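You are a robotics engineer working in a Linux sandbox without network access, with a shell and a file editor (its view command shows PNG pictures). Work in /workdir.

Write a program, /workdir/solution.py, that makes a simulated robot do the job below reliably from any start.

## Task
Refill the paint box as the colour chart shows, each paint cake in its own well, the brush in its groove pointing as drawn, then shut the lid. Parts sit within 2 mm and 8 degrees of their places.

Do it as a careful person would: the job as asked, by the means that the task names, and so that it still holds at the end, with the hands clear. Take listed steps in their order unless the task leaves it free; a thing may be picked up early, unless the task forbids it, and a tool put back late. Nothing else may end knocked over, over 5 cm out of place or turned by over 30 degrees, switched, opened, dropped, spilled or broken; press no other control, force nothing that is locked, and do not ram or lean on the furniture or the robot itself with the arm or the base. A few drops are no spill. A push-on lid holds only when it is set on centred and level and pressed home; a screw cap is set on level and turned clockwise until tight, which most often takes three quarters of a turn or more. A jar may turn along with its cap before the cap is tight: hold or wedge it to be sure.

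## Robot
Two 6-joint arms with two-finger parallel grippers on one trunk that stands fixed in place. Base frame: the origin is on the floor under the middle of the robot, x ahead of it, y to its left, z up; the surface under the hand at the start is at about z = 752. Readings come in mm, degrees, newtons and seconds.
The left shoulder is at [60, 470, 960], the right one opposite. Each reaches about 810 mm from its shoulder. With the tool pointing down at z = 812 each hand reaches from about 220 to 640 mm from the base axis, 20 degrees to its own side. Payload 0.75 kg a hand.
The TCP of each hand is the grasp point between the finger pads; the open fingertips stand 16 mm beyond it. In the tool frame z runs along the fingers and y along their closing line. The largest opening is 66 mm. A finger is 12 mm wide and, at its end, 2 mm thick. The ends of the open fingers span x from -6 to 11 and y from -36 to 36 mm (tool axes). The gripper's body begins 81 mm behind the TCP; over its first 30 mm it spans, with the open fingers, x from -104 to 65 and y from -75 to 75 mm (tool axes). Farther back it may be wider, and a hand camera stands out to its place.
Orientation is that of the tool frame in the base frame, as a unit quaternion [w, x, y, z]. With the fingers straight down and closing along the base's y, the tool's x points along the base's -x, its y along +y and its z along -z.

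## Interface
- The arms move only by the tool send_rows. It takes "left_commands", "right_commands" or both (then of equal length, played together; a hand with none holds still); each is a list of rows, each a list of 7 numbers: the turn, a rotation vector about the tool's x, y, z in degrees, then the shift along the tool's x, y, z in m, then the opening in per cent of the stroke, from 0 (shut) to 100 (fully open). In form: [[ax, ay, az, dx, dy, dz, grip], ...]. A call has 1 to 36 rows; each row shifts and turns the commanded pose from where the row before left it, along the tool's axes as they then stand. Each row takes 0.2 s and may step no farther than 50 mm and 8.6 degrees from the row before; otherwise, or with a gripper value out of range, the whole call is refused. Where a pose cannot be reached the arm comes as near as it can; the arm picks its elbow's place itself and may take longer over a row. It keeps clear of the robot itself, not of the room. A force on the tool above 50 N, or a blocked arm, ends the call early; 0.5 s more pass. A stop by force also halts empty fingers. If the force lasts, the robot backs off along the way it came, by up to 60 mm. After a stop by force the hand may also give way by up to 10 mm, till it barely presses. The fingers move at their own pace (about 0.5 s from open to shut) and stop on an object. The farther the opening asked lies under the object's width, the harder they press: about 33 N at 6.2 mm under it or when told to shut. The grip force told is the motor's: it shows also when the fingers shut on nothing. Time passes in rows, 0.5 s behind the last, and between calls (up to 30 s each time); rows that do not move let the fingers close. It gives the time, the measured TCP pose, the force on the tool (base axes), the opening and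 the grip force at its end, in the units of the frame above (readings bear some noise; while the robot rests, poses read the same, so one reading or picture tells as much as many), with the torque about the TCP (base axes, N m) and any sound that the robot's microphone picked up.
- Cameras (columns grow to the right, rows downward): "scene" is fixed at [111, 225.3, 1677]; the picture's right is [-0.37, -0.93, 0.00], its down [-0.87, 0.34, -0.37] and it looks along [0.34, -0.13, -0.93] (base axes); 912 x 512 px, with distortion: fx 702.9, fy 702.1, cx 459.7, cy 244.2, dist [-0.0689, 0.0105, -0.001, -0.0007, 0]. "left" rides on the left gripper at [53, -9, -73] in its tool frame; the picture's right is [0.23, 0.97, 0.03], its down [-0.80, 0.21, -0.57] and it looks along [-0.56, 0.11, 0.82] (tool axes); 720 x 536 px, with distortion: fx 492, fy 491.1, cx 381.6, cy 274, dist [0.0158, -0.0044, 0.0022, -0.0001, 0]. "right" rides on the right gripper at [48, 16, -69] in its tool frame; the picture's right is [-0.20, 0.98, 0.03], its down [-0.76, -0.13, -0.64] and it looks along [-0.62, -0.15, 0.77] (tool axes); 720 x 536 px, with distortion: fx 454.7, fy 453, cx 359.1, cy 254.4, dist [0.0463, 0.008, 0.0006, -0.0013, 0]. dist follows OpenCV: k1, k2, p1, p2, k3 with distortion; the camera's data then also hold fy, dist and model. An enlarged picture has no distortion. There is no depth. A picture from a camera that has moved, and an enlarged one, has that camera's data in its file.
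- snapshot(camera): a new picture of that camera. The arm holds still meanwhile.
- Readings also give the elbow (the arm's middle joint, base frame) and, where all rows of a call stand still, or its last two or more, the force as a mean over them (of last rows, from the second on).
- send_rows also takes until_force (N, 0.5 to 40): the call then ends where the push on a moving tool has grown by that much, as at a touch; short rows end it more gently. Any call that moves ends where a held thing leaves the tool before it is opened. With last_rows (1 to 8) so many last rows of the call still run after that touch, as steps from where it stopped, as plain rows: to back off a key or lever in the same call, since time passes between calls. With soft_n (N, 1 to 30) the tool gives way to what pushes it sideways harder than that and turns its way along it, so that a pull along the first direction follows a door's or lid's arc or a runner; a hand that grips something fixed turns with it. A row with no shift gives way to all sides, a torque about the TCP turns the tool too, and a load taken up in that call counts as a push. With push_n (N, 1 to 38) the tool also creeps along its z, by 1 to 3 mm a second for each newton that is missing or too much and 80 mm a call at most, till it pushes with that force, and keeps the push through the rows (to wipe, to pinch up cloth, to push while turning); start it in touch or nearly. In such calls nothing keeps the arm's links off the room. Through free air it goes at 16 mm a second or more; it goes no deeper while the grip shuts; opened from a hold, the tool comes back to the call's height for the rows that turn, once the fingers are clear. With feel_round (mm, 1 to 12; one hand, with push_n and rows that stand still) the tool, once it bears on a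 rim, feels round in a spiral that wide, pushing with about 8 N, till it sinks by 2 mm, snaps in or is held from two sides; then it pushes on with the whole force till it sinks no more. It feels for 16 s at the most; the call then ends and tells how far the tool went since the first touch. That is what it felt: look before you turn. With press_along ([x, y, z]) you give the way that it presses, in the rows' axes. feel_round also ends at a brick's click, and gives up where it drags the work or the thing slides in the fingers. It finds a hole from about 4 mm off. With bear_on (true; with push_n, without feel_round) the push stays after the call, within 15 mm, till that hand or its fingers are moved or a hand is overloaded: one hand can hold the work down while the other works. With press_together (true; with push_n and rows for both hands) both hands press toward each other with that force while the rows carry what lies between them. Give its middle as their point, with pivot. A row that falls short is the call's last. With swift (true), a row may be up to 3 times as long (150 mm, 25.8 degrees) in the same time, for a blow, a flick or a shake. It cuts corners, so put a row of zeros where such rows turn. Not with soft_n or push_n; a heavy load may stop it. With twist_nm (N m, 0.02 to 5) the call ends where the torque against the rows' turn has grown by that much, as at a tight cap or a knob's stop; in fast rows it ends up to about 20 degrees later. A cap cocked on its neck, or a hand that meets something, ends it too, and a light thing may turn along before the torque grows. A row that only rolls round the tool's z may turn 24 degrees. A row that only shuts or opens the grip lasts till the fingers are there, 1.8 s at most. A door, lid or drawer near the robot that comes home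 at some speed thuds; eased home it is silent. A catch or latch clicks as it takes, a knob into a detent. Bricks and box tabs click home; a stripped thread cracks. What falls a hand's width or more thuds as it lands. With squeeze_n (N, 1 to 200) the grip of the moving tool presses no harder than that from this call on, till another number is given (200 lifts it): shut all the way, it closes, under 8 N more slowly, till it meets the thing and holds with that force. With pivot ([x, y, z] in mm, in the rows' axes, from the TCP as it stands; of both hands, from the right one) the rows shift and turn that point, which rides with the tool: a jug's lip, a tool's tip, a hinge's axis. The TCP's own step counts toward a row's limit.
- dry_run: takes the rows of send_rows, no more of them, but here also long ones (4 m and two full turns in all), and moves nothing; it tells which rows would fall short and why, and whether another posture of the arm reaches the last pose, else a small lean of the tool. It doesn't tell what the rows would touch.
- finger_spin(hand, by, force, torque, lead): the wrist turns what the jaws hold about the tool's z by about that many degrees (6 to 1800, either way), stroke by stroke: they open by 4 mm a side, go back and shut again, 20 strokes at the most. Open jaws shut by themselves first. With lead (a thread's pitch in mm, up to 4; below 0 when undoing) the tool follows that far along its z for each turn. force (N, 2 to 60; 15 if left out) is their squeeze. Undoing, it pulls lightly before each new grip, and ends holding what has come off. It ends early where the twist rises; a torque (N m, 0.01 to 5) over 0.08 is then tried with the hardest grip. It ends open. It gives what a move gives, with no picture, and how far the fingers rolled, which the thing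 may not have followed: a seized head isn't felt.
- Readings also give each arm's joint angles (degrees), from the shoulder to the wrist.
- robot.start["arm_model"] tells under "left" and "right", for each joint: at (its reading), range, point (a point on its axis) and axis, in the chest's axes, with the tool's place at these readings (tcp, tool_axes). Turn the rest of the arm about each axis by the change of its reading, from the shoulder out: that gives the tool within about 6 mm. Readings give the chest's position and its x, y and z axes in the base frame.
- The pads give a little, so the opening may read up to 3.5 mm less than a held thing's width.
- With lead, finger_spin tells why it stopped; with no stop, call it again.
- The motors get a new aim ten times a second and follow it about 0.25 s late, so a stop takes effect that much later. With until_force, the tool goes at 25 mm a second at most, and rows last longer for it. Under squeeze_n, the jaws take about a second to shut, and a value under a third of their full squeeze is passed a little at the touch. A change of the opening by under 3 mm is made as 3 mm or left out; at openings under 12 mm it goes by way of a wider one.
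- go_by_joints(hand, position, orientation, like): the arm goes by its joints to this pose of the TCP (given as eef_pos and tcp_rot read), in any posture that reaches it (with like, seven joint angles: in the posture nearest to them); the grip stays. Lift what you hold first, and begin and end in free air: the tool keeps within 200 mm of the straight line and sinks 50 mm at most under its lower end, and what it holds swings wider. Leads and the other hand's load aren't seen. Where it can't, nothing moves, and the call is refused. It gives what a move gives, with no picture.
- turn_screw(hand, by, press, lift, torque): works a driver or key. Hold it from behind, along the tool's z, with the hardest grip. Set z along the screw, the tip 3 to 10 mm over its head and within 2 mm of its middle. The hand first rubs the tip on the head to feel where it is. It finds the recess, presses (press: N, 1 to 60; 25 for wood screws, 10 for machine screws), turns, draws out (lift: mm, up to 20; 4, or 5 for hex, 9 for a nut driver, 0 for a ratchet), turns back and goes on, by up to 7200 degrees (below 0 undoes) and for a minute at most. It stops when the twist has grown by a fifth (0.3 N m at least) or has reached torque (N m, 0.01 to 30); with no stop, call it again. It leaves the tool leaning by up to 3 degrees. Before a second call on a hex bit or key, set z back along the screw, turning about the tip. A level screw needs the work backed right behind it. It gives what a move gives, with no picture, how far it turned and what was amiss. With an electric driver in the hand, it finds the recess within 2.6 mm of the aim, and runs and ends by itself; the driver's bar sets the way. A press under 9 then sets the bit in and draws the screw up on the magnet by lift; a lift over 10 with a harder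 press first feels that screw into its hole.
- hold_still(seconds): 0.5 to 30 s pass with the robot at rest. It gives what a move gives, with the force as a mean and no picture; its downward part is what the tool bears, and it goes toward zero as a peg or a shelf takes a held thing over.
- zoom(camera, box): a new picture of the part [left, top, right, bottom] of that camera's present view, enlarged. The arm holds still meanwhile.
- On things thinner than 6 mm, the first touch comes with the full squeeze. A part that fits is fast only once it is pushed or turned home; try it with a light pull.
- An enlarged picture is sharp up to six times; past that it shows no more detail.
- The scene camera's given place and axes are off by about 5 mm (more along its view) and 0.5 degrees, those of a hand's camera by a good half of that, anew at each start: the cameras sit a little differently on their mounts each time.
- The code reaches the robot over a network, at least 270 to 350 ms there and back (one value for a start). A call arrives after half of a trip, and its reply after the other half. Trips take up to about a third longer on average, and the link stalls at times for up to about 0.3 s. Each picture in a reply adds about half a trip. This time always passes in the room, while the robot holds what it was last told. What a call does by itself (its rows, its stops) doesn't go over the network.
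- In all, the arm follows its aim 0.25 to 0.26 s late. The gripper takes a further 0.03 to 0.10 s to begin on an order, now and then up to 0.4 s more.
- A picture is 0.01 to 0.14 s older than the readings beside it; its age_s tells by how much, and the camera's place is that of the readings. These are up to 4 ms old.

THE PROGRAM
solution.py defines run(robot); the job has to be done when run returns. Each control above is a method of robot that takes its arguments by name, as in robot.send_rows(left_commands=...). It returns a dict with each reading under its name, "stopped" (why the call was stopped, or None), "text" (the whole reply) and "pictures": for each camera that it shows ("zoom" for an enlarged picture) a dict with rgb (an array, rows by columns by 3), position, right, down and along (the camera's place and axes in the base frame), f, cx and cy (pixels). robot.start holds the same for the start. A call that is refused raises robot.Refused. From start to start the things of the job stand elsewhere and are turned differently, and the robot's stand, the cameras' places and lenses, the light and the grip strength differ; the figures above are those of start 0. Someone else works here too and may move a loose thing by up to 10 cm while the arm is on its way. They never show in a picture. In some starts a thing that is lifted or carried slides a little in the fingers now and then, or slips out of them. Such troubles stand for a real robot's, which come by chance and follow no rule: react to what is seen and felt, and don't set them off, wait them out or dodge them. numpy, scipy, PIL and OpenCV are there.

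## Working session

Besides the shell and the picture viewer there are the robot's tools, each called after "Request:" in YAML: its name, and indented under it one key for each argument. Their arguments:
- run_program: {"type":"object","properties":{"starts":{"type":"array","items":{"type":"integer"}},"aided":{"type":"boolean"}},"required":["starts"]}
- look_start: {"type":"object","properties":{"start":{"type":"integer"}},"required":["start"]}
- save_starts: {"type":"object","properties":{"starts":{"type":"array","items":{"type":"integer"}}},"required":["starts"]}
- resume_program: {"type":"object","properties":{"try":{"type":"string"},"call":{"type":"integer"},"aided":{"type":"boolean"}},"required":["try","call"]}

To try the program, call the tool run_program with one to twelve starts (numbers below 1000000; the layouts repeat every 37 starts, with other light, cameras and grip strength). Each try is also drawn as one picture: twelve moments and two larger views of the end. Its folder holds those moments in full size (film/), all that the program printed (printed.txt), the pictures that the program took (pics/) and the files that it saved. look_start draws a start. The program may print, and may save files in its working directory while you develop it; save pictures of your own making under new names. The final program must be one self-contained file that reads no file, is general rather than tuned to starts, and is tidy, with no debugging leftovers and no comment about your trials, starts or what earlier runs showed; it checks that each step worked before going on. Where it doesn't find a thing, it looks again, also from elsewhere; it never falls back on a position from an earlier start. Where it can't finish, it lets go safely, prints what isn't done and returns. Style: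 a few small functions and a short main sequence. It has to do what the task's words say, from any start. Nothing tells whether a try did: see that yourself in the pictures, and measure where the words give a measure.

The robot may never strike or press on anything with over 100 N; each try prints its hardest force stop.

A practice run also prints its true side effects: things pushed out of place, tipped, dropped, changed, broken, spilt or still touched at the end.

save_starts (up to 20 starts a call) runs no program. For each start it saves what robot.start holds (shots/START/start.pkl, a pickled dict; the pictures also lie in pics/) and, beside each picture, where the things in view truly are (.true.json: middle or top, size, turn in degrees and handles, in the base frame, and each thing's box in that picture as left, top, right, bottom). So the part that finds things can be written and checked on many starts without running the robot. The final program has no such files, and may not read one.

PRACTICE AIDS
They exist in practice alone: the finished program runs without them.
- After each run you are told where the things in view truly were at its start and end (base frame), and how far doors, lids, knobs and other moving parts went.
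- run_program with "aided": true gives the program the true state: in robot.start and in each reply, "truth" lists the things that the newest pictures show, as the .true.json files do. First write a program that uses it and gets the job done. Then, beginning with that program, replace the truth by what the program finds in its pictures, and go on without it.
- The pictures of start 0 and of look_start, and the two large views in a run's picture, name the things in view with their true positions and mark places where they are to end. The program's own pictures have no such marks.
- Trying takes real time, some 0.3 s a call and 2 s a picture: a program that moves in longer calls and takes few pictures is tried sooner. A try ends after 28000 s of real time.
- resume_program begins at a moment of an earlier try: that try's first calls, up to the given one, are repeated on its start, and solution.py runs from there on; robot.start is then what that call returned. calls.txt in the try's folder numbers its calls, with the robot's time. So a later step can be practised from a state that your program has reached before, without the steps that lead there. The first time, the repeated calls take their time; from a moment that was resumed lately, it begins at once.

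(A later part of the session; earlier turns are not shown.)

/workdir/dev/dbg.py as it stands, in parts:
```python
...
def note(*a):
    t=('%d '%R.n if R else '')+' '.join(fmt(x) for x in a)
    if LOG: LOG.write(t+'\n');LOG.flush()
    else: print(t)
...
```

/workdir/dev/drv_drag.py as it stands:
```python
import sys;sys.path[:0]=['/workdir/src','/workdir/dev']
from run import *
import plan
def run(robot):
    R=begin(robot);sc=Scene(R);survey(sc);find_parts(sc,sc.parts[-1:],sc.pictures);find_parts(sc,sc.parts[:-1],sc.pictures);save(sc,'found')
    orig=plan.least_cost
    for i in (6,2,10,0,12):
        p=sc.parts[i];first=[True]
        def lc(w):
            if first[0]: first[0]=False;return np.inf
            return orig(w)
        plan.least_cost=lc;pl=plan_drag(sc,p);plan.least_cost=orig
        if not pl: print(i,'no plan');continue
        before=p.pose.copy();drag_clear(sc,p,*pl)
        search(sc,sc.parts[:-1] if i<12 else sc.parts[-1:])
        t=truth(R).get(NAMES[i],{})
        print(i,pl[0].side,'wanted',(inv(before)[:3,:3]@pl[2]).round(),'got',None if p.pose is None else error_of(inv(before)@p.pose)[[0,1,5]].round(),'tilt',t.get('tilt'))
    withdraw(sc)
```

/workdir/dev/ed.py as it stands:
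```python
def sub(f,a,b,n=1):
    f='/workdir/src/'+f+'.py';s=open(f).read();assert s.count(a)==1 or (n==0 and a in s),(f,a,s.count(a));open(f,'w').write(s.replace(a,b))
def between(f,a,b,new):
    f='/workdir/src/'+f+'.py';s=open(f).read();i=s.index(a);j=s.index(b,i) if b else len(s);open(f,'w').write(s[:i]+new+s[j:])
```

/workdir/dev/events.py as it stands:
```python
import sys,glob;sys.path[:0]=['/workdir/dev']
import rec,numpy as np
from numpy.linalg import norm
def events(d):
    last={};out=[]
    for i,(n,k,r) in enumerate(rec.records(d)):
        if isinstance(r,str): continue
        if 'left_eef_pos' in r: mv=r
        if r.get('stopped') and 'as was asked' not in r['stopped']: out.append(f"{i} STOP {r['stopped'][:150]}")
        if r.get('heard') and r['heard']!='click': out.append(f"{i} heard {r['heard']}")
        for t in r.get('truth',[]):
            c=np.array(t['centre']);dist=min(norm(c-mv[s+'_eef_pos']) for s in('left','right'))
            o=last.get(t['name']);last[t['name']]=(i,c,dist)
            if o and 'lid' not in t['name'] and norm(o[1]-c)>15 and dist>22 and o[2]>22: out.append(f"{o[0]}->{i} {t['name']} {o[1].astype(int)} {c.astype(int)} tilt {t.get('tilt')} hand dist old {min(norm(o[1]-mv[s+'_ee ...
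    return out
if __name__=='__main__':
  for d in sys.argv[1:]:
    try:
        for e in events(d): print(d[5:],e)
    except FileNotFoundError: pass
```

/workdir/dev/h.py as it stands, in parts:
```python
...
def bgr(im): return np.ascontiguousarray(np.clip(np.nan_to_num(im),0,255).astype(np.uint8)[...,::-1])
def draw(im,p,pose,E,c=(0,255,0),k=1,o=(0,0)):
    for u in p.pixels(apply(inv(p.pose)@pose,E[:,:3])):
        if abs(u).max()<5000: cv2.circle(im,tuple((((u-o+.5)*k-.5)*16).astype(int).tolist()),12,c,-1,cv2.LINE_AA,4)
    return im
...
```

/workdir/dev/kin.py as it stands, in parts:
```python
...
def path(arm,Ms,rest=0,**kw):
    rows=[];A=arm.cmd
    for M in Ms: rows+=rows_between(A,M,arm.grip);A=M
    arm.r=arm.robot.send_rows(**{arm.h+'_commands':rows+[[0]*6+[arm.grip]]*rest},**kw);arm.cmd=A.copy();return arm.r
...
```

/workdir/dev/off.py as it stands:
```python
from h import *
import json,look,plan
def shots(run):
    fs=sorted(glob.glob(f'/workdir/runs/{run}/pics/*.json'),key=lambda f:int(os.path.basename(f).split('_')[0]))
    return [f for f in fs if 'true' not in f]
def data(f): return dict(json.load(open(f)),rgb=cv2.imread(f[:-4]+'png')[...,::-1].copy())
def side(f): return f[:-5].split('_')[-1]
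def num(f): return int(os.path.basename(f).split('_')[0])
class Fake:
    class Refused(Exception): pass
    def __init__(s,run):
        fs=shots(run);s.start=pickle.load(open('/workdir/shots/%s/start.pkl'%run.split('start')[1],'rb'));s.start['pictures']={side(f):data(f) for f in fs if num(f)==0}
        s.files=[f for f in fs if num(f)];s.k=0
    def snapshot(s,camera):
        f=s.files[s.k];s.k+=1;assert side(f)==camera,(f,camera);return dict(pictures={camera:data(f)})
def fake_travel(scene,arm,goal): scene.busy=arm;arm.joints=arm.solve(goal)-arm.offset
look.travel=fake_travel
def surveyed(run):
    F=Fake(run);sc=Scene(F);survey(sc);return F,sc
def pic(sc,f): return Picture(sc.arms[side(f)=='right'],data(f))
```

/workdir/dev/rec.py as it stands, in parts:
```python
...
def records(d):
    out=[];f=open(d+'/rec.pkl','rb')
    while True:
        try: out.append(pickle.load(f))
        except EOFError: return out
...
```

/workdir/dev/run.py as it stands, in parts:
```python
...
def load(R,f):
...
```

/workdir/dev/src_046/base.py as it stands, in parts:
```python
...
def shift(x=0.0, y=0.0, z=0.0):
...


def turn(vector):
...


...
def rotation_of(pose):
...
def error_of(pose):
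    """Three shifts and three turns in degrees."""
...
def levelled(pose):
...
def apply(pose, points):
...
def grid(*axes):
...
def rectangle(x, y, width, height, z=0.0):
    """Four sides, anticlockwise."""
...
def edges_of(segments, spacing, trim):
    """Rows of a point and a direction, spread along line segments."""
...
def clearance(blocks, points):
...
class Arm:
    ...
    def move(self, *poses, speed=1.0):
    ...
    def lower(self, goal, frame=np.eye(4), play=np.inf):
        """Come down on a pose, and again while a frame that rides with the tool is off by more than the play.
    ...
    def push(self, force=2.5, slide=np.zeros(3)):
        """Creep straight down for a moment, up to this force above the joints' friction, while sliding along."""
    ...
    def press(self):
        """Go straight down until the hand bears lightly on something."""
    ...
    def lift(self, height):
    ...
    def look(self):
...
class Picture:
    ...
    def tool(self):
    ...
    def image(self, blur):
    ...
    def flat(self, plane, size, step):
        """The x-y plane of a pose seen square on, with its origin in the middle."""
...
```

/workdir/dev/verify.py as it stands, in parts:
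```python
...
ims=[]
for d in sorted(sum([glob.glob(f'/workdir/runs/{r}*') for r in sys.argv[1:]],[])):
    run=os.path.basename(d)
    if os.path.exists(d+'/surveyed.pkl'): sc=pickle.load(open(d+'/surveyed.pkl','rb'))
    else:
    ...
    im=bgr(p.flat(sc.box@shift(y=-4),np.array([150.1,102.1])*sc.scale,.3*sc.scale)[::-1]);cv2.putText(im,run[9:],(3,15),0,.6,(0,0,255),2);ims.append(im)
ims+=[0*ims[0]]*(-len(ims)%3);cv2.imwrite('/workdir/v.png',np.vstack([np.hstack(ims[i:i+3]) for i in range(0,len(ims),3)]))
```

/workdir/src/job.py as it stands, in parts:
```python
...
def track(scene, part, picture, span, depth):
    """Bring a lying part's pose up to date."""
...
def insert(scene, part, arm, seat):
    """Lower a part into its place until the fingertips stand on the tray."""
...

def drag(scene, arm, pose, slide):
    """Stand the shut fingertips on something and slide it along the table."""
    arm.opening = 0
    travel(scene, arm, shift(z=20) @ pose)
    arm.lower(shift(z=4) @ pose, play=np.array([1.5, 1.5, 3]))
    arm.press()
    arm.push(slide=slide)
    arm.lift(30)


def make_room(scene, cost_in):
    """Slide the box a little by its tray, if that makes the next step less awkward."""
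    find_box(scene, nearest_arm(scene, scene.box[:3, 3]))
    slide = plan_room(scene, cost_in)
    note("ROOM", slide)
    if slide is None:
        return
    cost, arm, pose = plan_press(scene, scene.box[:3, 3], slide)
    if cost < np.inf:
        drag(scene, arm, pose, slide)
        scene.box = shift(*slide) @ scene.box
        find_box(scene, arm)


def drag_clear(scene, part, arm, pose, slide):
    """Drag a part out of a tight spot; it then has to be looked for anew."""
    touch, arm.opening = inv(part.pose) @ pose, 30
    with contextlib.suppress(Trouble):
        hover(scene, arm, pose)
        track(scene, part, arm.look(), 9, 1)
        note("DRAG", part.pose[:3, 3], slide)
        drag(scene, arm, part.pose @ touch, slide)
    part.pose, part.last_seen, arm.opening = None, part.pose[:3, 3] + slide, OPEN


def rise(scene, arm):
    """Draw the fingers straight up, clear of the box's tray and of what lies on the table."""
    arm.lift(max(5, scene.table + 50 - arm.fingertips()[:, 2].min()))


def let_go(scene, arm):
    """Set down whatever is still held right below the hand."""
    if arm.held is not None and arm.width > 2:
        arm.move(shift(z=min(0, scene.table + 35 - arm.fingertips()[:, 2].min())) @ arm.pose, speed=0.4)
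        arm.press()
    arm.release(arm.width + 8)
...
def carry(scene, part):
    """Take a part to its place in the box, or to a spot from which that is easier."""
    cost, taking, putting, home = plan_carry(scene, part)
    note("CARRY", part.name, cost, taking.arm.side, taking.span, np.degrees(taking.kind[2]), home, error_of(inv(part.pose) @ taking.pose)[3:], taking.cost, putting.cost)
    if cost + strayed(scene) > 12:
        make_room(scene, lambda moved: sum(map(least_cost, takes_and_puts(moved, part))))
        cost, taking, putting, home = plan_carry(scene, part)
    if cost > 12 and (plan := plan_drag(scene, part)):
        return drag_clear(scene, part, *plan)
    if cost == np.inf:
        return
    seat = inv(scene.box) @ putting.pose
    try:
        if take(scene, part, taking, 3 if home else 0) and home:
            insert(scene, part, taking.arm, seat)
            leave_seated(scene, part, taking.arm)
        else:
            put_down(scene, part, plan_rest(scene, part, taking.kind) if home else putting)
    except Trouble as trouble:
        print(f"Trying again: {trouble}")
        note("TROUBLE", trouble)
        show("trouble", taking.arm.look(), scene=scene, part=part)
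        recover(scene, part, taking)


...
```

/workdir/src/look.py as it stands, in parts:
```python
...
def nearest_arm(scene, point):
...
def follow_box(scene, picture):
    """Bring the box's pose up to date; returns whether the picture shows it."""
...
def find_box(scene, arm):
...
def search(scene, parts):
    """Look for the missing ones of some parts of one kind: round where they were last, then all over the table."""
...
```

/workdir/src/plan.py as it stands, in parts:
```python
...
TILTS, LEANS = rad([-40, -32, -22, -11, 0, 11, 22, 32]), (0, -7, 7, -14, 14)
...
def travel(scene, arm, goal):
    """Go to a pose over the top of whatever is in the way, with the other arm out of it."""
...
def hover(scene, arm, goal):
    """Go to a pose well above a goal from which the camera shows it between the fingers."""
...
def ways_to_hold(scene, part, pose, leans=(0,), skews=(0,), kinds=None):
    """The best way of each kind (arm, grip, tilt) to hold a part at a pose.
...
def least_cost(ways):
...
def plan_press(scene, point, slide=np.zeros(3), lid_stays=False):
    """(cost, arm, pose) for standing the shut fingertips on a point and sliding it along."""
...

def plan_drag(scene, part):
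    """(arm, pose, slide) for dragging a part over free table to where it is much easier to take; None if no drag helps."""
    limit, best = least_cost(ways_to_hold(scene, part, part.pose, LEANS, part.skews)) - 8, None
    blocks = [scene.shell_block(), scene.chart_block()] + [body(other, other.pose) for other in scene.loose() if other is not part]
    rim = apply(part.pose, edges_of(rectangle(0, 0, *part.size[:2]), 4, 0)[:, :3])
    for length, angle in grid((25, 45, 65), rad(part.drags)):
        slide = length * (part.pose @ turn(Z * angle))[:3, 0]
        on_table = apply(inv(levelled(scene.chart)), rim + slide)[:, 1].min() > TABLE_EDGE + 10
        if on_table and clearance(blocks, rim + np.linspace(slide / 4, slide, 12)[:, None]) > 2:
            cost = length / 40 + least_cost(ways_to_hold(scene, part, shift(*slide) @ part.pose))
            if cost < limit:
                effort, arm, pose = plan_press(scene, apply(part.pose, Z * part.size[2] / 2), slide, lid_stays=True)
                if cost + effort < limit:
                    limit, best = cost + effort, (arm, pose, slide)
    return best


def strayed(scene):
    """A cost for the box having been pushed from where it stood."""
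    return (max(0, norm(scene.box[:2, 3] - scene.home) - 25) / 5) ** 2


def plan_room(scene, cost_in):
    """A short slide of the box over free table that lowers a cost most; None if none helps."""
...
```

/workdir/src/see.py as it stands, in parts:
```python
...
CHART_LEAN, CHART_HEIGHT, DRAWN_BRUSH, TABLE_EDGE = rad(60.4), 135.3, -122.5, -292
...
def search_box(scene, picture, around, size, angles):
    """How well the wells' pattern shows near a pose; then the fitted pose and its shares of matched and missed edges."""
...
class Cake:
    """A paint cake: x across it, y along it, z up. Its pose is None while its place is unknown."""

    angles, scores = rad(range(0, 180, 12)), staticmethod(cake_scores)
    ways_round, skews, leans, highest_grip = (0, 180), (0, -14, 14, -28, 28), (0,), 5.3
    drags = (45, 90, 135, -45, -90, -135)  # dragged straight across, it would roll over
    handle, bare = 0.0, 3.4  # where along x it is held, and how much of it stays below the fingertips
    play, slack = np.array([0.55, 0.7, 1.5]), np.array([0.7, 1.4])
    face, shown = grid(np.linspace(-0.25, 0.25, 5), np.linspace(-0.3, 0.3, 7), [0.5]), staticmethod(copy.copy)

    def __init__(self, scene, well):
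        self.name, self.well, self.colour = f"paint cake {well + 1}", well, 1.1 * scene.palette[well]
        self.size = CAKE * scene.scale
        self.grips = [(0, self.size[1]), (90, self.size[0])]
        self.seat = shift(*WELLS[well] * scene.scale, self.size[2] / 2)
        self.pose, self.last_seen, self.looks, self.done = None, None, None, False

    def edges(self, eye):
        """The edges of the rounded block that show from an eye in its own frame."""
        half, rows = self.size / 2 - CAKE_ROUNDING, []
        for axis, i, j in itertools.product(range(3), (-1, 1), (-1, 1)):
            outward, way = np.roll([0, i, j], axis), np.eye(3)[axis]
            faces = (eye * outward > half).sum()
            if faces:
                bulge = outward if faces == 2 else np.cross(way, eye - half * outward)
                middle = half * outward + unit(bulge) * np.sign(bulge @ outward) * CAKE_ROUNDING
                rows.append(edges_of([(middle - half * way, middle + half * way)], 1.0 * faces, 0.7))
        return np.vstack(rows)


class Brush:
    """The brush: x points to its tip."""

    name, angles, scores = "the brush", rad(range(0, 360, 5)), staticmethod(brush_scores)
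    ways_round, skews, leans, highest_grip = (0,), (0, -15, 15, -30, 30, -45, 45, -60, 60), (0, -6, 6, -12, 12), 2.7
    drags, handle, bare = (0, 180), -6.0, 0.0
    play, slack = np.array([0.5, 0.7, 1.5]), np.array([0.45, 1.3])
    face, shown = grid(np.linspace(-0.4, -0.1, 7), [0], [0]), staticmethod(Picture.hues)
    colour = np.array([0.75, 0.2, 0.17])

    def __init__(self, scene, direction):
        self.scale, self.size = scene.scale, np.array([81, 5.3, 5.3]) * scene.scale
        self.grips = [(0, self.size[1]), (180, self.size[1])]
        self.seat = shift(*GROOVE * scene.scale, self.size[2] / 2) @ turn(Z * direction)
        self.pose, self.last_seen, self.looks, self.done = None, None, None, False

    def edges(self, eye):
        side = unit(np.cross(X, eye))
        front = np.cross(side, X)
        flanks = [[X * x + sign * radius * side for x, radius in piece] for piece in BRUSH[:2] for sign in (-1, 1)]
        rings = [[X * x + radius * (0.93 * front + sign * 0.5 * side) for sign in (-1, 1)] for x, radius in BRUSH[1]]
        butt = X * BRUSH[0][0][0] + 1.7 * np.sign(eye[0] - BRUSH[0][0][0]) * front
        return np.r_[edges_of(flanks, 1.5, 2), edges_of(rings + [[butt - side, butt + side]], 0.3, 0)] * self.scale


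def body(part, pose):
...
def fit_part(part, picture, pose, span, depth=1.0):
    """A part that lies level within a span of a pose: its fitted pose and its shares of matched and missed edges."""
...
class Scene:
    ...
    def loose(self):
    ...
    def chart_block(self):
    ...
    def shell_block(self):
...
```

```bash
cd /workdir && cat > /tmp/m.py <<'E'
import sys;sys.path.insert(0,'/workdir/dev')
from h import *
for run in sys.argv[1:]:
    R=[r for r in rec.records('/workdir/runs/'+run) if not isinstance(r[2],str)];mv=None
    print(''.join(l for l in open('/workdir/runs/'+run+'/log.txt') if 'DRAG' in l),end='')
    for n,(name,kw,r) in enumerate(R):
        if 'push_n' in (kw or {}):
            s='left' if 'left_commands' in kw else 'right'
            print(n,s,len(kw[s+'_commands']),np.array(r[s+'_eef_pos'])-mv[s+'_eef_pos'],r[s+'_ft_force'],Rotation.from_quat(np.roll(r[s+'_tcp_rot'],-1)).as_matrix()[:,2])
        if 'left_eef_pos' in r: mv=r
E
python /tmp/m.py 050_start382 050_start401
```

```text
60 DRAG [544.18 -97.96 754.91] [-14.08 20.66 -0.00]
72 DRAG [530.32 -130.20 754.48] [-22.23 -11.44 -0.00]
86 DRAG [508.87 -281.01 755.34] [19.02 16.22 -0.00]
100 DRAG [371.74 -228.12 754.96] [-14.27 20.53 0.00]
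115 DRAG [460.46 219.82 752.10] [12.43 21.69 0.00]
63 right 6 [ -0.40  -0.60 -10.60] [-8.4, -4.8, 9.7] [ 0.29  0.27 -0.92]
64 right 15 [0.00 0.80 0.10] [-6.4, -9.2, 4.9] [ 0.30  0.25 -0.92]
75 right 6 [ 0.20  0.00 -3.30] [-1.3, 0.5, 6.8] [ 0.16  0.14 -0.98]
76 right 15 [-13.70 -10.60   0.10] [9.2, 6.2, 6.1] [ 0.18  0.16 -0.97]
89 right 6 [ 0.70  0.30 -3.20] [-0.4, -0.8, 8.1] [ 0.04 -0.00 -1.00]
90 right 15 [16.30 12.30 -0.20] [-7.9, -5.1, 4.6] [ 0.02 -0.01 -1.00]
103 right 6 [ 0.20  0.20 -5.30] [-0.3, -1.6, 8.9] [ 0.03  0.01 -1.00]
104 right 15 [-9.60 12.20 -0.30] [0.5, -4.4, 6.7] [ 0.03  0.01 -1.00]
118 left 6 [ 0.00  0.00 -4.50] [-2.6, 2.1, 8.0] [-0.00  0.00 -1.00]
119 left 15 [ 8.70 14.60 -0.10] [-5.8, 1.2, 6.1] [-0.01 -0.00 -1.00]
71 DRAG [410.38 -75.14 762.00] [22.70 -10.48 -0.00]
86 DRAG [404.25 71.85 761.34] [24.42 5.36 -0.00]
101 DRAG [447.23 35.82 762.04] [2.99 24.82 0.00]
119 DRAG [567.71 -100.72 761.16] [-0.18 -25.00 0.00]
74 right 6 [ 0.50  0.60 -4.30] [0.0, -0.5, 6.4] [ 0.06 -0.05 -1.00]
75 right 15 [15.10 -6.70 -0.20] [-7.9, -6.6, 3.9] [ 0.05 -0.05 -1.00]
90 left 6 [ 0.60 -0.50 -4.20] [1.6, -1.4, 6.9] [-0.02 -0.08 -1.00]
91 left 15 [16.60  5.70  0.00] [-7.5, 5.5, 5.4] [-0.03 -0.08 -1.00]
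107 left 6 [ 0.10 -0.10 -6.10] [-3.9, 4.1, 7.4] [-0.02 -0.08 -1.00]
108 left 15 [-3.80 15.10  0.00] [7.0, -9.5, 5.7] [-0.02 -0.09 -1.00]
124 right 6 [ 0.80  0.30 -5.40] [-3.3, -2.0, 6.5] [ 0.42 -0.06 -0.91]
125 right 15 [-7.20 -5.90 -2.80] [7.2, 11.6, 4.6] [ 0.43 -0.03 -0.90]
```

```bash
cd /workdir && cat > /tmp/e.py <<'E'
import sys;sys.path.insert(0,'/workdir/dev')
from ed import *
between('plan','def plan_drag(','def strayed(','''def plan_nudge(scene, part):
    """(arm, pose, slide) for pushing a part over free table to where it is much easier to take; None if no push helps."""
    limit, best = least_cost(ways_to_hold(scene, part, part.pose, LEANS, part.skews)) - 8, None
    blocks = [scene.shell_block(), scene.chart_block()] + [body(other, other.pose) for other in scene.loose() if other is not part]
    rim = apply(part.pose, edges_of(rectangle(0, 0, *part.size[:2]), 4, 0)[:, :3])
    for length, angle in grid((20, 40, 60), rad(part.nudges)):
        way = (part.pose @ turn(Z * angle))[:3, 0]
        start = part.pose[:3, 3] - way * (np.ptp(rim @ way) / 2 + 7) - Z * (part.size[2] / 2 - 2.2)
        on_table = apply(inv(levelled(scene.chart)), rim + length * way)[:, 1].min() > TABLE_EDGE + 30
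        if on_table and clearance(blocks, start) > 6 and clearance(blocks, rim + np.linspace(6 * way, length * way, 12)[:, None]) > 2:
            cost = length / 10 + least_cost(ways_to_hold(scene, part, shift(*length * way) @ part.pose, skews=part.skews))
            if cost < limit:
                effort, arm, pose = plan_press(scene, start, (length + 4) * way, lid_stays=True)
                if cost + effort < limit:
                    limit, best = cost + effort, (arm, pose, (length + 4) * way)
    return best


''')
sub('see','''    drags = (45, 90, 135, -45, -90, -135)  # dragged straight across, it would roll over
''','''    nudges = range(0, 360, 45)
''')
sub('see','''    drags, handle, bare = (0, 180), -6.0, 0.0''','''    nudges = (90, -90)
    handle, bare = -6.0, 0.0''')
between('job','def drag(','def rise(','''def make_room(scene, cost_in):
    """Slide the box a little with the fingertips on its tray, if that makes the next step less awkward."""
    find_box(scene, nearest_arm(scene, scene.box[:3, 3]))
    slide = plan_room(scene, cost_in)
    note("ROOM", slide)
    if slide is None:
        return
    cost, arm, pose = plan_press(scene, scene.box[:3, 3], slide)
    if cost < np.inf:
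        arm.opening = 0
        travel(scene, arm, shift(z=20) @ pose)
        arm.lower(shift(z=4) @ pose)
        arm.press()
        arm.push(slide=slide)
        arm.lift(30)
        scene.box = shift(*slide) @ scene.box
        find_box(scene, arm)


def nudge(scene, part, arm, pose, slide):
    """Push a part out of a tight spot with the shut fingertips; it then has to be looked for anew."""
    beside, arm.opening = inv(part.pose) @ pose, OPEN
    with contextlib.suppress(Trouble):
        hover(scene, arm, pose)
        track(scene, part, arm.look(), 9, 1)
        note("NUDGE", part.pose[:3, 3], slide)
        pose, arm.opening = part.pose @ beside, 0
        travel(scene, arm, shift(z=20) @ pose)
        arm.lower(pose, play=np.array([2, 2, 1]))
        arm.move(shift(*slide) @ pose, speed=0.08)
        arm.lift(30)
    part.pose, part.last_seen, arm.opening = None, part.pose[:3, 3] + slide, OPEN


''')
sub('job','''(plan := plan_drag(scene, part)):
        return drag_clear(scene, part, *plan)''','''(plan := plan_nudge(scene, part)):
        return nudge(scene, part, *plan)''')
E
grep -q plan_nudge src/plan.py || python /tmp/e.py; sed -i 's/plan_drag/plan_nudge/;s/drag_clear/nudge/' dev/drv_drag.py; cp dev/drv_drag.py solution.py
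```

```text
(no output)
```

Request:
run_program:
  starts: [382,401]
  aided: true

```text
start 382: the program ran to its end; ended at 284 s after 112 calls; force stops 0; side effects: none; picture: runs/051_start382/film.png
truly, at the start (base frame, mm): watercolour paint box middle [483.0, 65.0, 758.0], turned 43.0 degrees; light green paint cake middle [546.0, -97.0, 753.0], turned 169.0 degrees; white paint cake middle [374.0, -227.0, 753.0], turned -145.0 degrees; dark green paint cake middle [410.0, -114.0, 753.0], turned -62.0 degrees; yellow paint cake middle [434.0, -147.0, 753.0], turned 89.0 degrees; ochre paint cake middle [496.0, -73.0, 753.0], turned 121.0 degrees; scarlet paint cake middle [531.0, -129.0, 753.0], turned 73.0 degrees; light brown paint cake middle [425.0, -24.0, 753.0], turned -21.0 degrees; crimson paint cake middle [475.0, -263.0, 753.0], turned 85.0 degrees; dark brown paint cake middle [511.0, -280.0, 753.0], turned -4.0 degrees; bright blue paint cake middle [376.0, -174.0, 753.0], turned -158.0 degrees; black paint cake middle [511.0, -220.0, 753.0], turned 48.0 degrees; dark blue paint cake middle [482.0, -118.0, 753.0], turned 175.0 degrees; pocket paintbrush middle [461.0, 221.0, 752.0], turned 60.0 degrees; rinsing bowl middle [571.0, -514.0, 781.0], turned -63.0 degrees; sponge middle [636.0, -379.0, 767.0]
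truly, at the end (base frame, mm): watercolour paint box middle [483.0, 65.0, 758.0], turned 43.0 degrees; light green paint cake middle [546.0, -97.0, 753.0], turned 169.0 degrees; white paint cake middle [391.0, -214.0, 753.0], turned -142.0 degrees; dark green paint cake middle [410.0, -114.0, 753.0], turned -62.0 degrees; yellow paint cake middle [434.0, -147.0, 753.0], turned 89.0 degrees; ochre paint cake middle [496.0, -73.0, 753.0], turned 121.0 degrees; scarlet paint cake middle [525.0, -147.0, 753.0], turned 63.0 degrees; light brown paint cake middle [425.0, -24.0, 753.0], turned -21.0 degrees; crimson paint cake middle [475.0, -263.0, 753.0], turned 85.0 degrees; dark brown paint cake middle [533.0, -277.0, 753.0], turned -5.0 degrees; bright blue paint cake middle [376.0, -174.0, 753.0], turned -158.0 degrees; black paint cake middle [511.0, -220.0, 753.0], turned 48.0 degrees; dark blue paint cake middle [482.0, -118.0, 753.0], turned 175.0 degrees; pocket paintbrush middle [475.0, 208.0, 752.0], turned 30.0 degrees; rinsing bowl middle [571.0, -514.0, 781.0], turned -63.0 degrees; sponge middle [636.0, -379.0, 767.0]
truly, parts that move: paint box lid turns from 0 (shut) to 122 (open) degrees: 122 at the start, 122 to 122 on the way, 122 at the end
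6 no plan
2 right wanted [24.00  0.00 -0.00] got [19.00 -1.00 -9.00] tilt 0
10 right wanted [24.00  0.00  0.00] got [21.00  5.00 -1.00] tilt 0
0 right wanted [24.00 -0.00 -0.00] got [21.00  0.00  2.00] tilt 0
12 left wanted [  0.00 -24.00  -0.00] got [ -4.00 -19.00 -31.00] tilt 0

start 401: the program ran to its end; ended at 331 s after 124 calls; force stops 0; side effects: none; picture: runs/051_start401/film.png
truly, at the start (base frame, mm): watercolour paint box middle [458.0, 267.0, 767.0], turned 173.0 degrees; light green paint cake middle [412.0, -82.0, 762.0], turned -70.0 degrees; white paint cake middle [570.0, -109.0, 762.0], turned 179.0 degrees; dark green paint cake middle [478.0, -144.0, 762.0], turned -92.0 degrees; yellow paint cake middle [484.0, 104.0, 762.0], turned 4.0 degrees; ochre paint cake middle [490.0, -41.0, 762.0], turned 47.0 degrees; scarlet paint cake middle [407.0, 66.0, 762.0], turned 147.0 degrees; light brown paint cake middle [537.0, 49.0, 762.0], turned 98.0 degrees; crimson paint cake middle [424.0, -131.0, 762.0], turned -113.0 degrees; dark brown paint cake middle [448.0, 31.0, 762.0], turned -8.0 degrees; bright blue paint cake middle [491.0, -90.0, 762.0], turned 77.0 degrees; black paint cake middle [534.0, -95.0, 762.0], turned -151.0 degrees; dark blue paint cake middle [564.0, -45.0, 762.0], turned 123.0 degrees; pocket paintbrush middle [471.0, 375.0, 760.0], turned 179.0 degrees; paint box lid middle [468.0, 341.0, 814.0], turned to 122.0 degrees (shut 0.0, open 122.0); colour chart middle [672.0, 198.0, 893.0], turned -89.0 degrees
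truly, at the end (base frame, mm): watercolour paint box middle [458.0, 267.0, 767.0], turned 173.0 degrees; light green paint cake middle [420.0, -92.0, 762.0], turned -72.0 degrees; white paint cake middle [554.0, -98.0, 762.0], turned 173.0 degrees; dark green paint cake middle [478.0, -144.0, 762.0], turned -92.0 degrees; yellow paint cake middle [484.0, 104.0, 762.0], turned 4.0 degrees; ochre paint cake middle [490.0, -41.0, 762.0], turned 47.0 degrees; scarlet paint cake middle [427.0, 52.0, 762.0], turned 146.0 degrees; crimson paint cake middle [424.0, -131.0, 762.0], turned -113.0 degrees; dark brown paint cake middle [426.0, -34.0, 762.0], turned -8.0 degrees; bright blue paint cake middle [491.0, -90.0, 762.0], turned 77.0 degrees; black paint cake middle [534.0, -95.0, 762.0], turned -151.0 degrees; dark blue paint cake middle [564.0, -45.0, 762.0], turned 123.0 degrees; pocket paintbrush middle [471.0, 375.0, 760.0], turned 179.0 degrees; paint box lid middle [468.0, 341.0, 814.0], turned to 122.0 degrees (shut 0.0, open 122.0)
truly, parts that move: paint box lid turns from 0 (shut) to 122 (open) degrees: 122 at the start, 122 to 122 on the way, 122 at the end
6 right wanted [17.00 17.00 -0.00] got [11.00  3.00 -1.00] tilt 0
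2 left wanted [24.00 -0.00  0.00] got [24.00 -0.00 -1.00] tilt 0
10 left wanted [ 0.00 24.00  0.00] got [-14.00 -68.00  -1.00] tilt 0
0 right wanted [-17.00  17.00  -0.00] got [-17.00  11.00  -6.00] tilt 0
12 no plan
```

```bash
cd /workdir && grep -c NUDGE runs/051_start401/log.txt; cat > /tmp/m.py <<'E'
import sys;sys.path.insert(0,'/workdir/dev')
from h import *
import events,re
for d in sorted(glob.glob('/workdir/runs/0*_start*')):
    if not os.path.exists(d+'/scene_found.pkl'): continue
    try: sc=pickle.load(open(d+'/scene_found.pkl','rb'));E=events.events(d)
    except Exception as e: continue
    for e in E:
        m=re.search(r'(\d+)->(\d+) (.*?) \[(.*?)\] \[(.*?)\]',e)
        if m:
            a,b=[np.array(m.group(k).split(),float) for k in (4,5)]
            if abs(a[2]-b[2])<2 and 25<norm(a-b)<110: print(d[14:],m.group(2),m.group(3)[:14],'%.0f'%norm(a-b),apply(inv(levelled(sc.chart)),b)[:2].round())
E
python /tmp/m.py 2>&1 | tail -50
```

```text
4
025_start29 880 watercolour pa 109 [ 230.00 -176.00]
025_start29 880 light green pa 109 [ 243.00 -228.00]
025_start29 880 white paint ca 109 [ 210.00 -228.00]
025_start29 880 dark green pai 110 [ 243.00 -208.00]
025_start29 880 yellow paint c 109 [ 210.00 -208.00]
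025_start29 880 ochre paint ca 110 [ 242.00 -187.00]
025_start29 880 scarlet paint  110 [ 210.00 -188.00]
025_start29 880 light brown pa 109 [ 241.00 -166.00]
025_start29 880 crimson paint  109 [ 208.00 -166.00]
025_start29 880 dark brown pai 109 [ 241.00 -144.00]
025_start29 880 bright blue pa 109 [ 208.00 -146.00]
025_start29 880 black paint ca 109 [ 240.00 -124.00]
025_start29 880 dark blue pain 109 [ 208.00 -125.00]
025_start29 880 pocket paintbr 109 [ 263.00 -176.00]
025_start7 849 dark green pai 95 [ 255.00 -197.00]
025_start8 64 crimson paint  95 [ 195.00 -182.00]
027_start12 67 watercolour pa 84 [ -80.00 -199.00]
027_start2 169 ochre paint ca 92 [ 130.00 -205.00]
027_start2 185 watercolour pa 33 [ -20.00 -193.00]
027_start2 185 black paint ca 33 [ -35.00 -244.00]
027_start24 290 white paint ca 79 [ 156.00 -184.00]
027_start31 794 watercolour pa 32 [ -28.00 -171.00]
027_start31 794 light green pa 34 [ -23.00 -223.00]
027_start31 794 white paint ca 32 [ -56.00 -218.00]
027_start31 794 dark green pai 33 [ -20.00 -204.00]
027_start31 794 yellow paint c 33 [ -51.00 -197.00]
027_start31 794 ochre paint ca 34 [ -16.00 -183.00]
027_start31 794 scarlet paint  33 [ -48.00 -177.00]
027_start31 794 light brown pa 33 [ -12.00 -163.00]
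027_start31 794 crimson paint  33 [ -44.00 -157.00]
027_start31 794 dark brown pai 33 [  -9.00 -142.00]
027_start31 794 bright blue pa 33 [ -40.00 -137.00]
027_start31 794 black paint ca 32 [  -5.00 -122.00]
027_start31 794 dark blue pain 33 [ -37.00 -117.00]
027_start9 284 crimson paint  59 [ 173.00 -130.00]
032_start20 470 crimson paint  93 [ 199.00 -139.00]
032_start21 140 black paint ca 95 [  82.00 -140.00]
036_start14 67 black paint ca 58 [  86.00 -250.00]
036_start30 305 ochre paint ca 81 [ 156.00 -149.00]
037_start64 892 crimson paint  59 [257.00 -87.00]
041_start163 233 dark brown pai 71 [ 133.00 -167.00]
041_start174 70 dark green pai 70 [ 128.00 -137.00]
041_start176 121 watercolour pa 49 [ -49.00 -199.00]
041_start64 135 white paint ca 62 [  98.00 -157.00]
048_start401 266 black paint ca 60 [ 353.00 -156.00]
049_start382 168 watercolour pa 33 [ -20.00 -186.00]
049_start382 168 ochre paint ca 33 [ -34.00 -191.00]
049_start382 168 light brown pa 33 [ -18.00 -201.00]
050_start382 61 light green pa 31 [121.00 -91.00]
051_start401 99 dark brown pai 69 [ 233.00 -239.00]
```

```bash
cd /workdir && cat > dev/vbrush.py <<'E'
from off import *
for m in(look,see,base): m.note=lambda *a:None
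ims=[]
for d in sorted(sum([glob.glob(f'/workdir/runs/{r}*') for r in sys.argv[1:]],[])):
    run=os.path.basename(d)
    if not os.path.exists(d+'/surveyed.pkl'): continue
    sc=pickle.load(open(d+'/surveyed.pkl','rb'))
    sc.well_colours=np.array([.9*p.colour for p in sc.parts[:12]]);B=sc.parts[-1];row=[];out=[]
    for f in shots(run)[::-1][:7]:
        p=pic(sc,f)
        if not row:
            u,b,m,mi=search_box(sc,p,levelled(sc.box),(420,380),range(-40,41,8))
            if not(m>.3 and u<.2): continue
            sc.box=b
        if not follow_box(sc,p): sc.box=p.fit(sc.box, WELL_EDGES * sc.scale, (4, 2, 1, 0.6), (1, 1, 5, 20, 20, 20))[0]
        p.hidden[:]=0;p.image.cache_clear()
        q,mm,_=fit_part(B,p,sc.box@shift(z=-GROOVE_DEPTH)@B.seat,6,.3);e=error_of(inv(sc.box@shift(*B.seat[:3,3]))@q@inv(turn(rotation_of(B.seat))))
        out.append('%d: %.1f %.1f %.1f m%.2f'%(num(f),*e[[0,1,5]],mm))
        im=bgr(p.flat(sc.box@shift(0,-37*sc.scale,-1),np.array([120.1,24.1])*sc.scale,.2*sc.scale)[::-1]);cv2.putText(im,run[9:]+' %d'%num(f),(3,15),0,.5,(0,0,255),1);row.append(im)
        if len(row)==3: break
    print(run,' | '.join(out))
    if row: ims.append(np.hstack(row+[0*row[0]]*(3-len(row))))
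cv2.imwrite('/workdir/v.png',np.vstack(ims))
E
python dev/vbrush.py 046
```

```text
046_start378 818: -2.1 -1.6 1.1 m0.58 | 815: -1.8 -0.8 1.5 m0.93 | 812: -3.3 -0.7 2.3 m0.50
046_start379 936: -0.1 -0.5 -1.7 m0.38 | 934: -0.0 -0.1 -0.2 m0.78 | 931: -0.1 0.4 0.9 m0.57
046_start381 708: -0.7 0.5 -0.4 m0.66 | 705: -0.8 0.5 0.4 m0.58 | 700: -2.8 1.4 -2.9 m0.53
046_start394 954: 0.1 -0.7 0.3 m0.55 | 952: -1.0 0.2 -0.3 m0.90 | 949: -0.4 0.5 -0.1 m0.81
046_start399 706: -0.4 -0.2 -0.7 m0.65 | 703: -0.8 -0.8 -0.4 m0.57 | 698: -4.7 3.0 0.3 m0.41
046_start401 972: -0.1 -1.2 0.5 m0.58 | 970: -0.5 -0.6 -0.5 m0.76 | 967: -0.7 -1.0 1.2 m0.87
```

View /workdir/v.png

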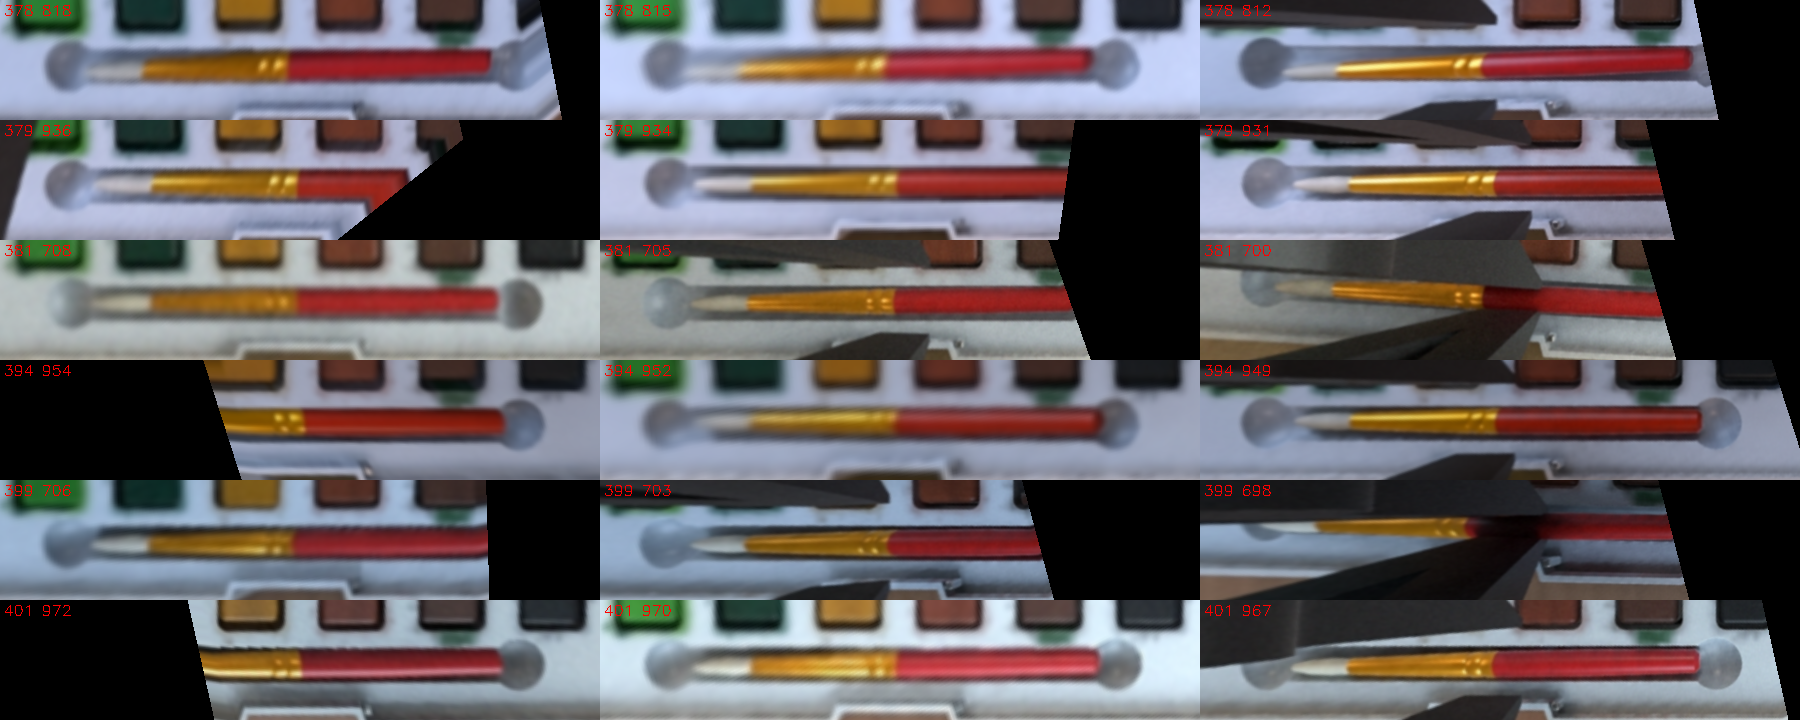

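```bash
cd /workdir && ls runs/046_start378/pics/*.json | tail -12 | tr '\n' ' '; echo; for f in runs/04[189]_start*/log.txt; do echo -n "${f:5:12} "; awk '/CARRY the brush/{c=1} c' $f | grep -h "PRESSED\|GROOVE\|BRUSHSEEN\|RESULT" | tail -4 | awk '/PRESSED/{p=$3} /GROOVE/{g=$3} /BRUSHSEEN/{b=$3" "$6} /RESULT/{r=$5} END{print "pressed",p,"groove",g,"seen",b,"true",r}'; done; cat > /tmp/m.py <<'E'
import sys;sys.path.insert(0,'/workdir/dev')
from off import *
for m in(look,see,base): m.note=lambda *a:None
run='046_start378';sc=pickle.load(open(f'/workdir/runs/{run}/surveyed.pkl','rb'));sc.well_colours=np.array([.9*p.colour for p in sc.parts[:12]])
fs=[f for f in shots(run) if num(f)<=812][-4:];ims=[]
for f in fs:
    p=pic(sc,f);follow_box(sc,p);print(num(f),error_of(inv(sc.box)@p.tool)[:3],(inv(sc.box)@p.tool)[:3,2],p.tool[:3,3],sc.box[:3,3]);ims.append(draw(bgr(p.rgb),p,sc.box,WELL_EDGES*sc.scale))
cv2.imwrite('/workdir/v.png',np.vstack([np.hstack(ims[:2]),np.hstack(ims[2:])]))
E
python /tmp/m.py
```

```text
runs/046_start378/pics/790_left.json runs/046_start378/pics/792_left.json runs/046_start378/pics/794_left.json runs/046_start378/pics/796_left.json runs/046_start378/pics/798_left.json runs/046_start378/pics/805_left.json runs/046_start378/pics/807_left.json runs/046_start378/pics/812_left.json runs/046_start378/pics/815_left.json runs/046_start378/pics/818_left.json runs/046_start378/pics/824_left.json runs/046_start378/pics/834_left.json 
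041_start149 pressed [-0.35 groove  seen [0.19 [0.14 true [0.56
041_start163 pressed [-0.04 groove  seen [-1.60 [-1.25 true [-1.47
041_start167 pressed  groove  seen  true 
041_start170 pressed [-0.05 groove  seen [-0.39 [-0.33 true [0.32
041_start174 pressed [-0.12 groove  seen [-0.65 [-0.73 true [0.20
041_start176 pressed [-0.33 groove  seen [-2.49 [-2.20 true [-0.89
041_start181 pressed [0.23 groove  seen [-1.54 [-1.10 true [-0.94
041_start64/ pressed [0.15 groove  seen [0.94 [0.89 true [1.00
048_start382 pressed [-0.37 groove [1.32 seen  true [-1.79
048_start394 pressed [0.02 groove [-0.17 seen [-0.32 [-0.02 true [0.66
048_start401 pressed [-0.39 groove [1.25 seen [-1.47 [-1.50 true [-0.60
048_start404 pressed [-0.16 groove [0.08 seen [-0.59 [-0.93 true [-0.18
049_start382 pressed [-0.24 groove [0.66 seen [-0.87 [-0.82 true [-0.56
049_start401 pressed [-0.20 groove [0.14 seen [-0.37 [-0.48 true [0.99
798 [  7.28 -42.18  17.18] [-0.20  0.00 -0.98] [478.46 197.59 778.59] [442.31 174.66 761.40]
805 [  7.40 -41.66  18.98] [-0.19  0.00 -0.98] [477.93 197.50 780.38] [442.31 174.66 761.40]
807 [  6.14 -42.37  16.94] [-0.20 -0.00 -0.98] [479.07 196.61 778.34] [442.31 174.66 761.40]
812 [  6.38 -36.26  31.20] [-0.20 -0.00 -0.98] [479.16 196.43 792.55] [447.98 176.93 761.30]
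```

View /workdir/v.png

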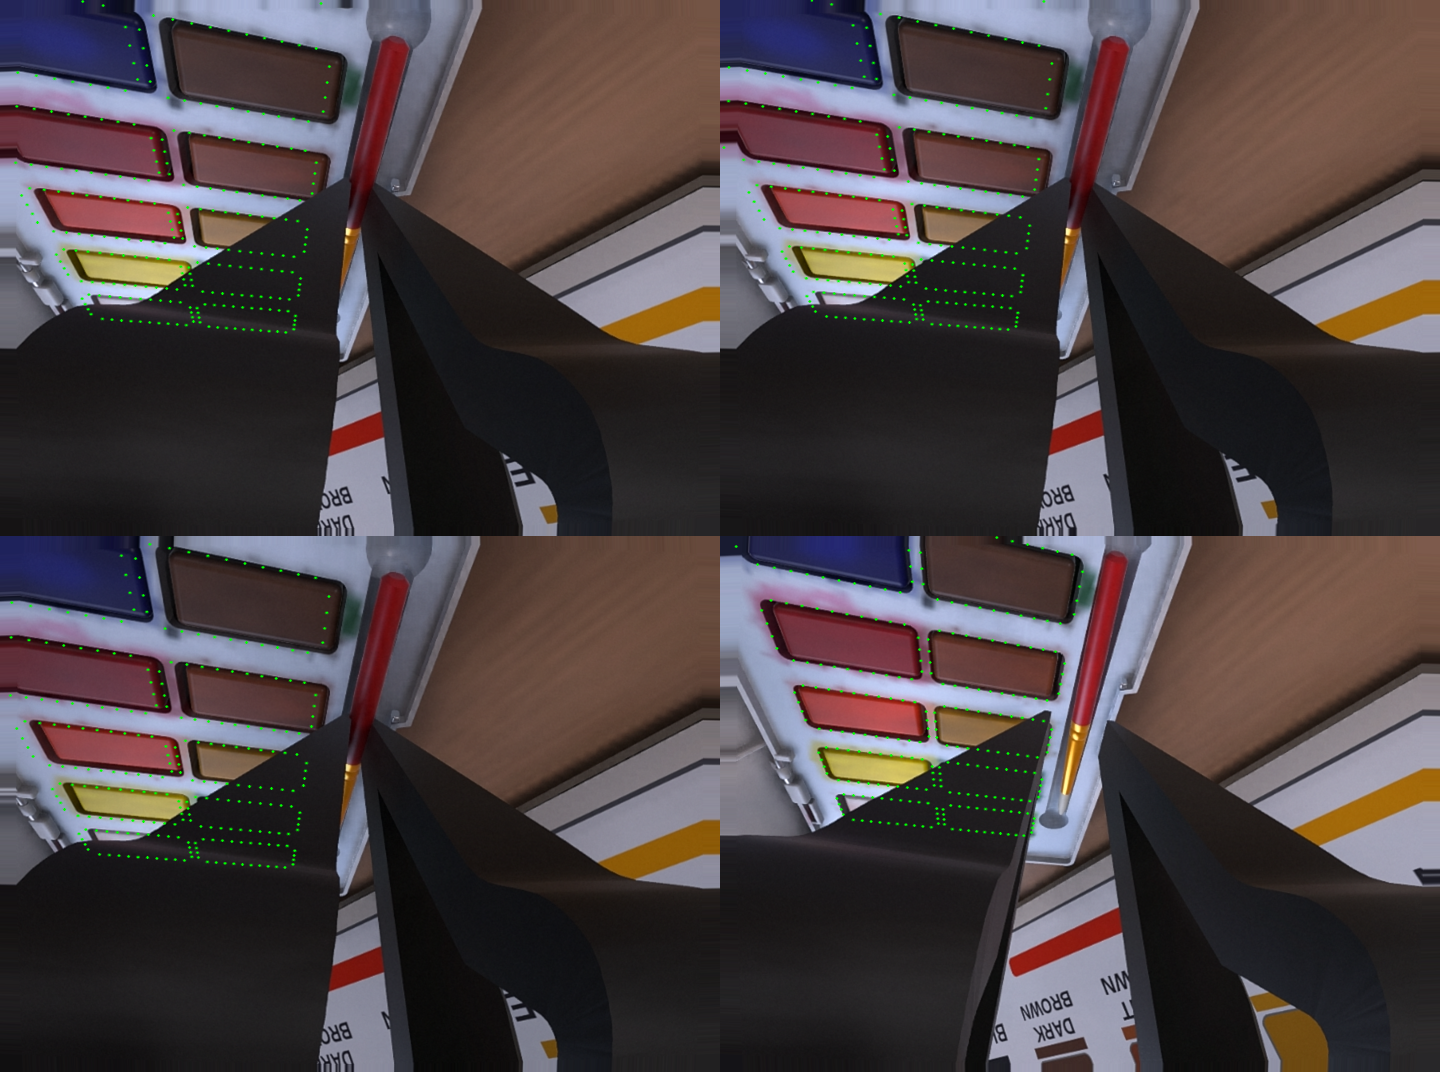

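```bash
cd /workdir && cat > /tmp/m.py <<'E'
import sys;sys.path.insert(0,'/workdir/dev')
from off import *
for m in(look,see,base): m.note=lambda *a:None
ims=[]
for run,after in (('046_start378',815),('046_start379',934),('046_start381',708),('046_start394',952),('046_start399',706),('046_start401',970)):
    sc=pickle.load(open(f'/workdir/runs/{run}/surveyed.pkl','rb'));sc.well_colours=np.array([.9*p.colour for p in sc.parts[:12]]);B=sc.parts[-1]
    fs=[f for f in shots(run) if num(f)<=after][-3:][::-1];row=[];out=[]
    for f,w,z in zip(fs,(66,12.5,4),(-4.3,-4.3,0.)):
        sc.arms[side(f)=='right'].width=w;p=pic(sc,f);ok=follow_box(sc,p)
        q,mm,_=fit_part(B,p,sc.box@shift(z=z)@B.seat,4,.05);e=error_of(inv(sc.box@shift(*B.seat[:3,3]))@q@inv(turn(rotation_of(B.seat))))
        out.append('%s x %.1f y %.1f m%.2f cam %s'%(ok,e[0],e[1],mm,(inv(sc.box)@p.pose)[[0,2],3].round()))
        p.hidden[:]=0;p.image.cache_clear()
        im=bgr(p.flat(sc.box@shift(0,-37.5*sc.scale,z+2.65),np.array([110.1,12.1])*sc.scale,.1*sc.scale)[::-1]);cv2.putText(im,run[9:]+' %d'%num(f),(3,15),0,.5,(0,0,255),1)
        for x in (-.6+40.85,-.6+.7,-.6-28.2): u=int(550+10*x);cv2.line(im,(u,0),(u,25),(0,255,0));cv2.line(im,(u,95),(u,120),(0,255,0))
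        row.append(im[:120,:1100])
    print(run,' | '.join(out));ims.append(np.vstack(row))
cv2.imwrite('/workdir/v.png',cv2.resize(np.hstack([np.vstack(ims[:3]),np.vstack(ims[3:])]),None,fx=.8,fy=.8,interpolation=cv2.INTER_AREA))
E
python /tmp/m.py
```

```text
046_start378 True x -1.8 y -4.9 m0.93 cam [129.00 221.00] | True x -2.4 y -0.7 m0.56 cam [67.00 86.00] | True x -0.2 y -0.2 m0.28 cam [67.00 72.00]
046_start379 True x -0.0 y -0.1 m0.78 cam [ 69.00 253.00] | True x -0.2 y 0.3 m0.57 cam [50.00 99.00] | True x 0.1 y 1.0 m0.43 cam [49.00 87.00]
046_start381 True x -0.7 y -0.2 m0.72 cam [-14.00 259.00] | True x -0.8 y -0.0 m0.58 cam [ 30.00 106.00] | True x -3.0 y 0.0 m0.34 cam [30.00 92.00]
046_start394 True x -1.0 y 0.2 m0.90 cam [140.00 220.00] | True x -0.2 y 0.5 m0.80 cam [ 53.00 100.00] | True x -0.2 y 0.9 m0.41 cam [53.00 88.00]
046_start399 True x -0.4 y -0.2 m0.66 cam [121.00 231.00] | True x -0.9 y -0.9 m0.58 cam [78.00 85.00] | True x 0.1 y -0.4 m0.38 cam [77.00 70.00]
046_start401 True x -0.5 y -0.6 m0.75 cam [ 65.00 246.00] | True x -0.7 y -1.0 m0.87 cam [ 54.00 103.00] | True x -0.2 y -0.2 m0.39 cam [53.00 89.00]
```

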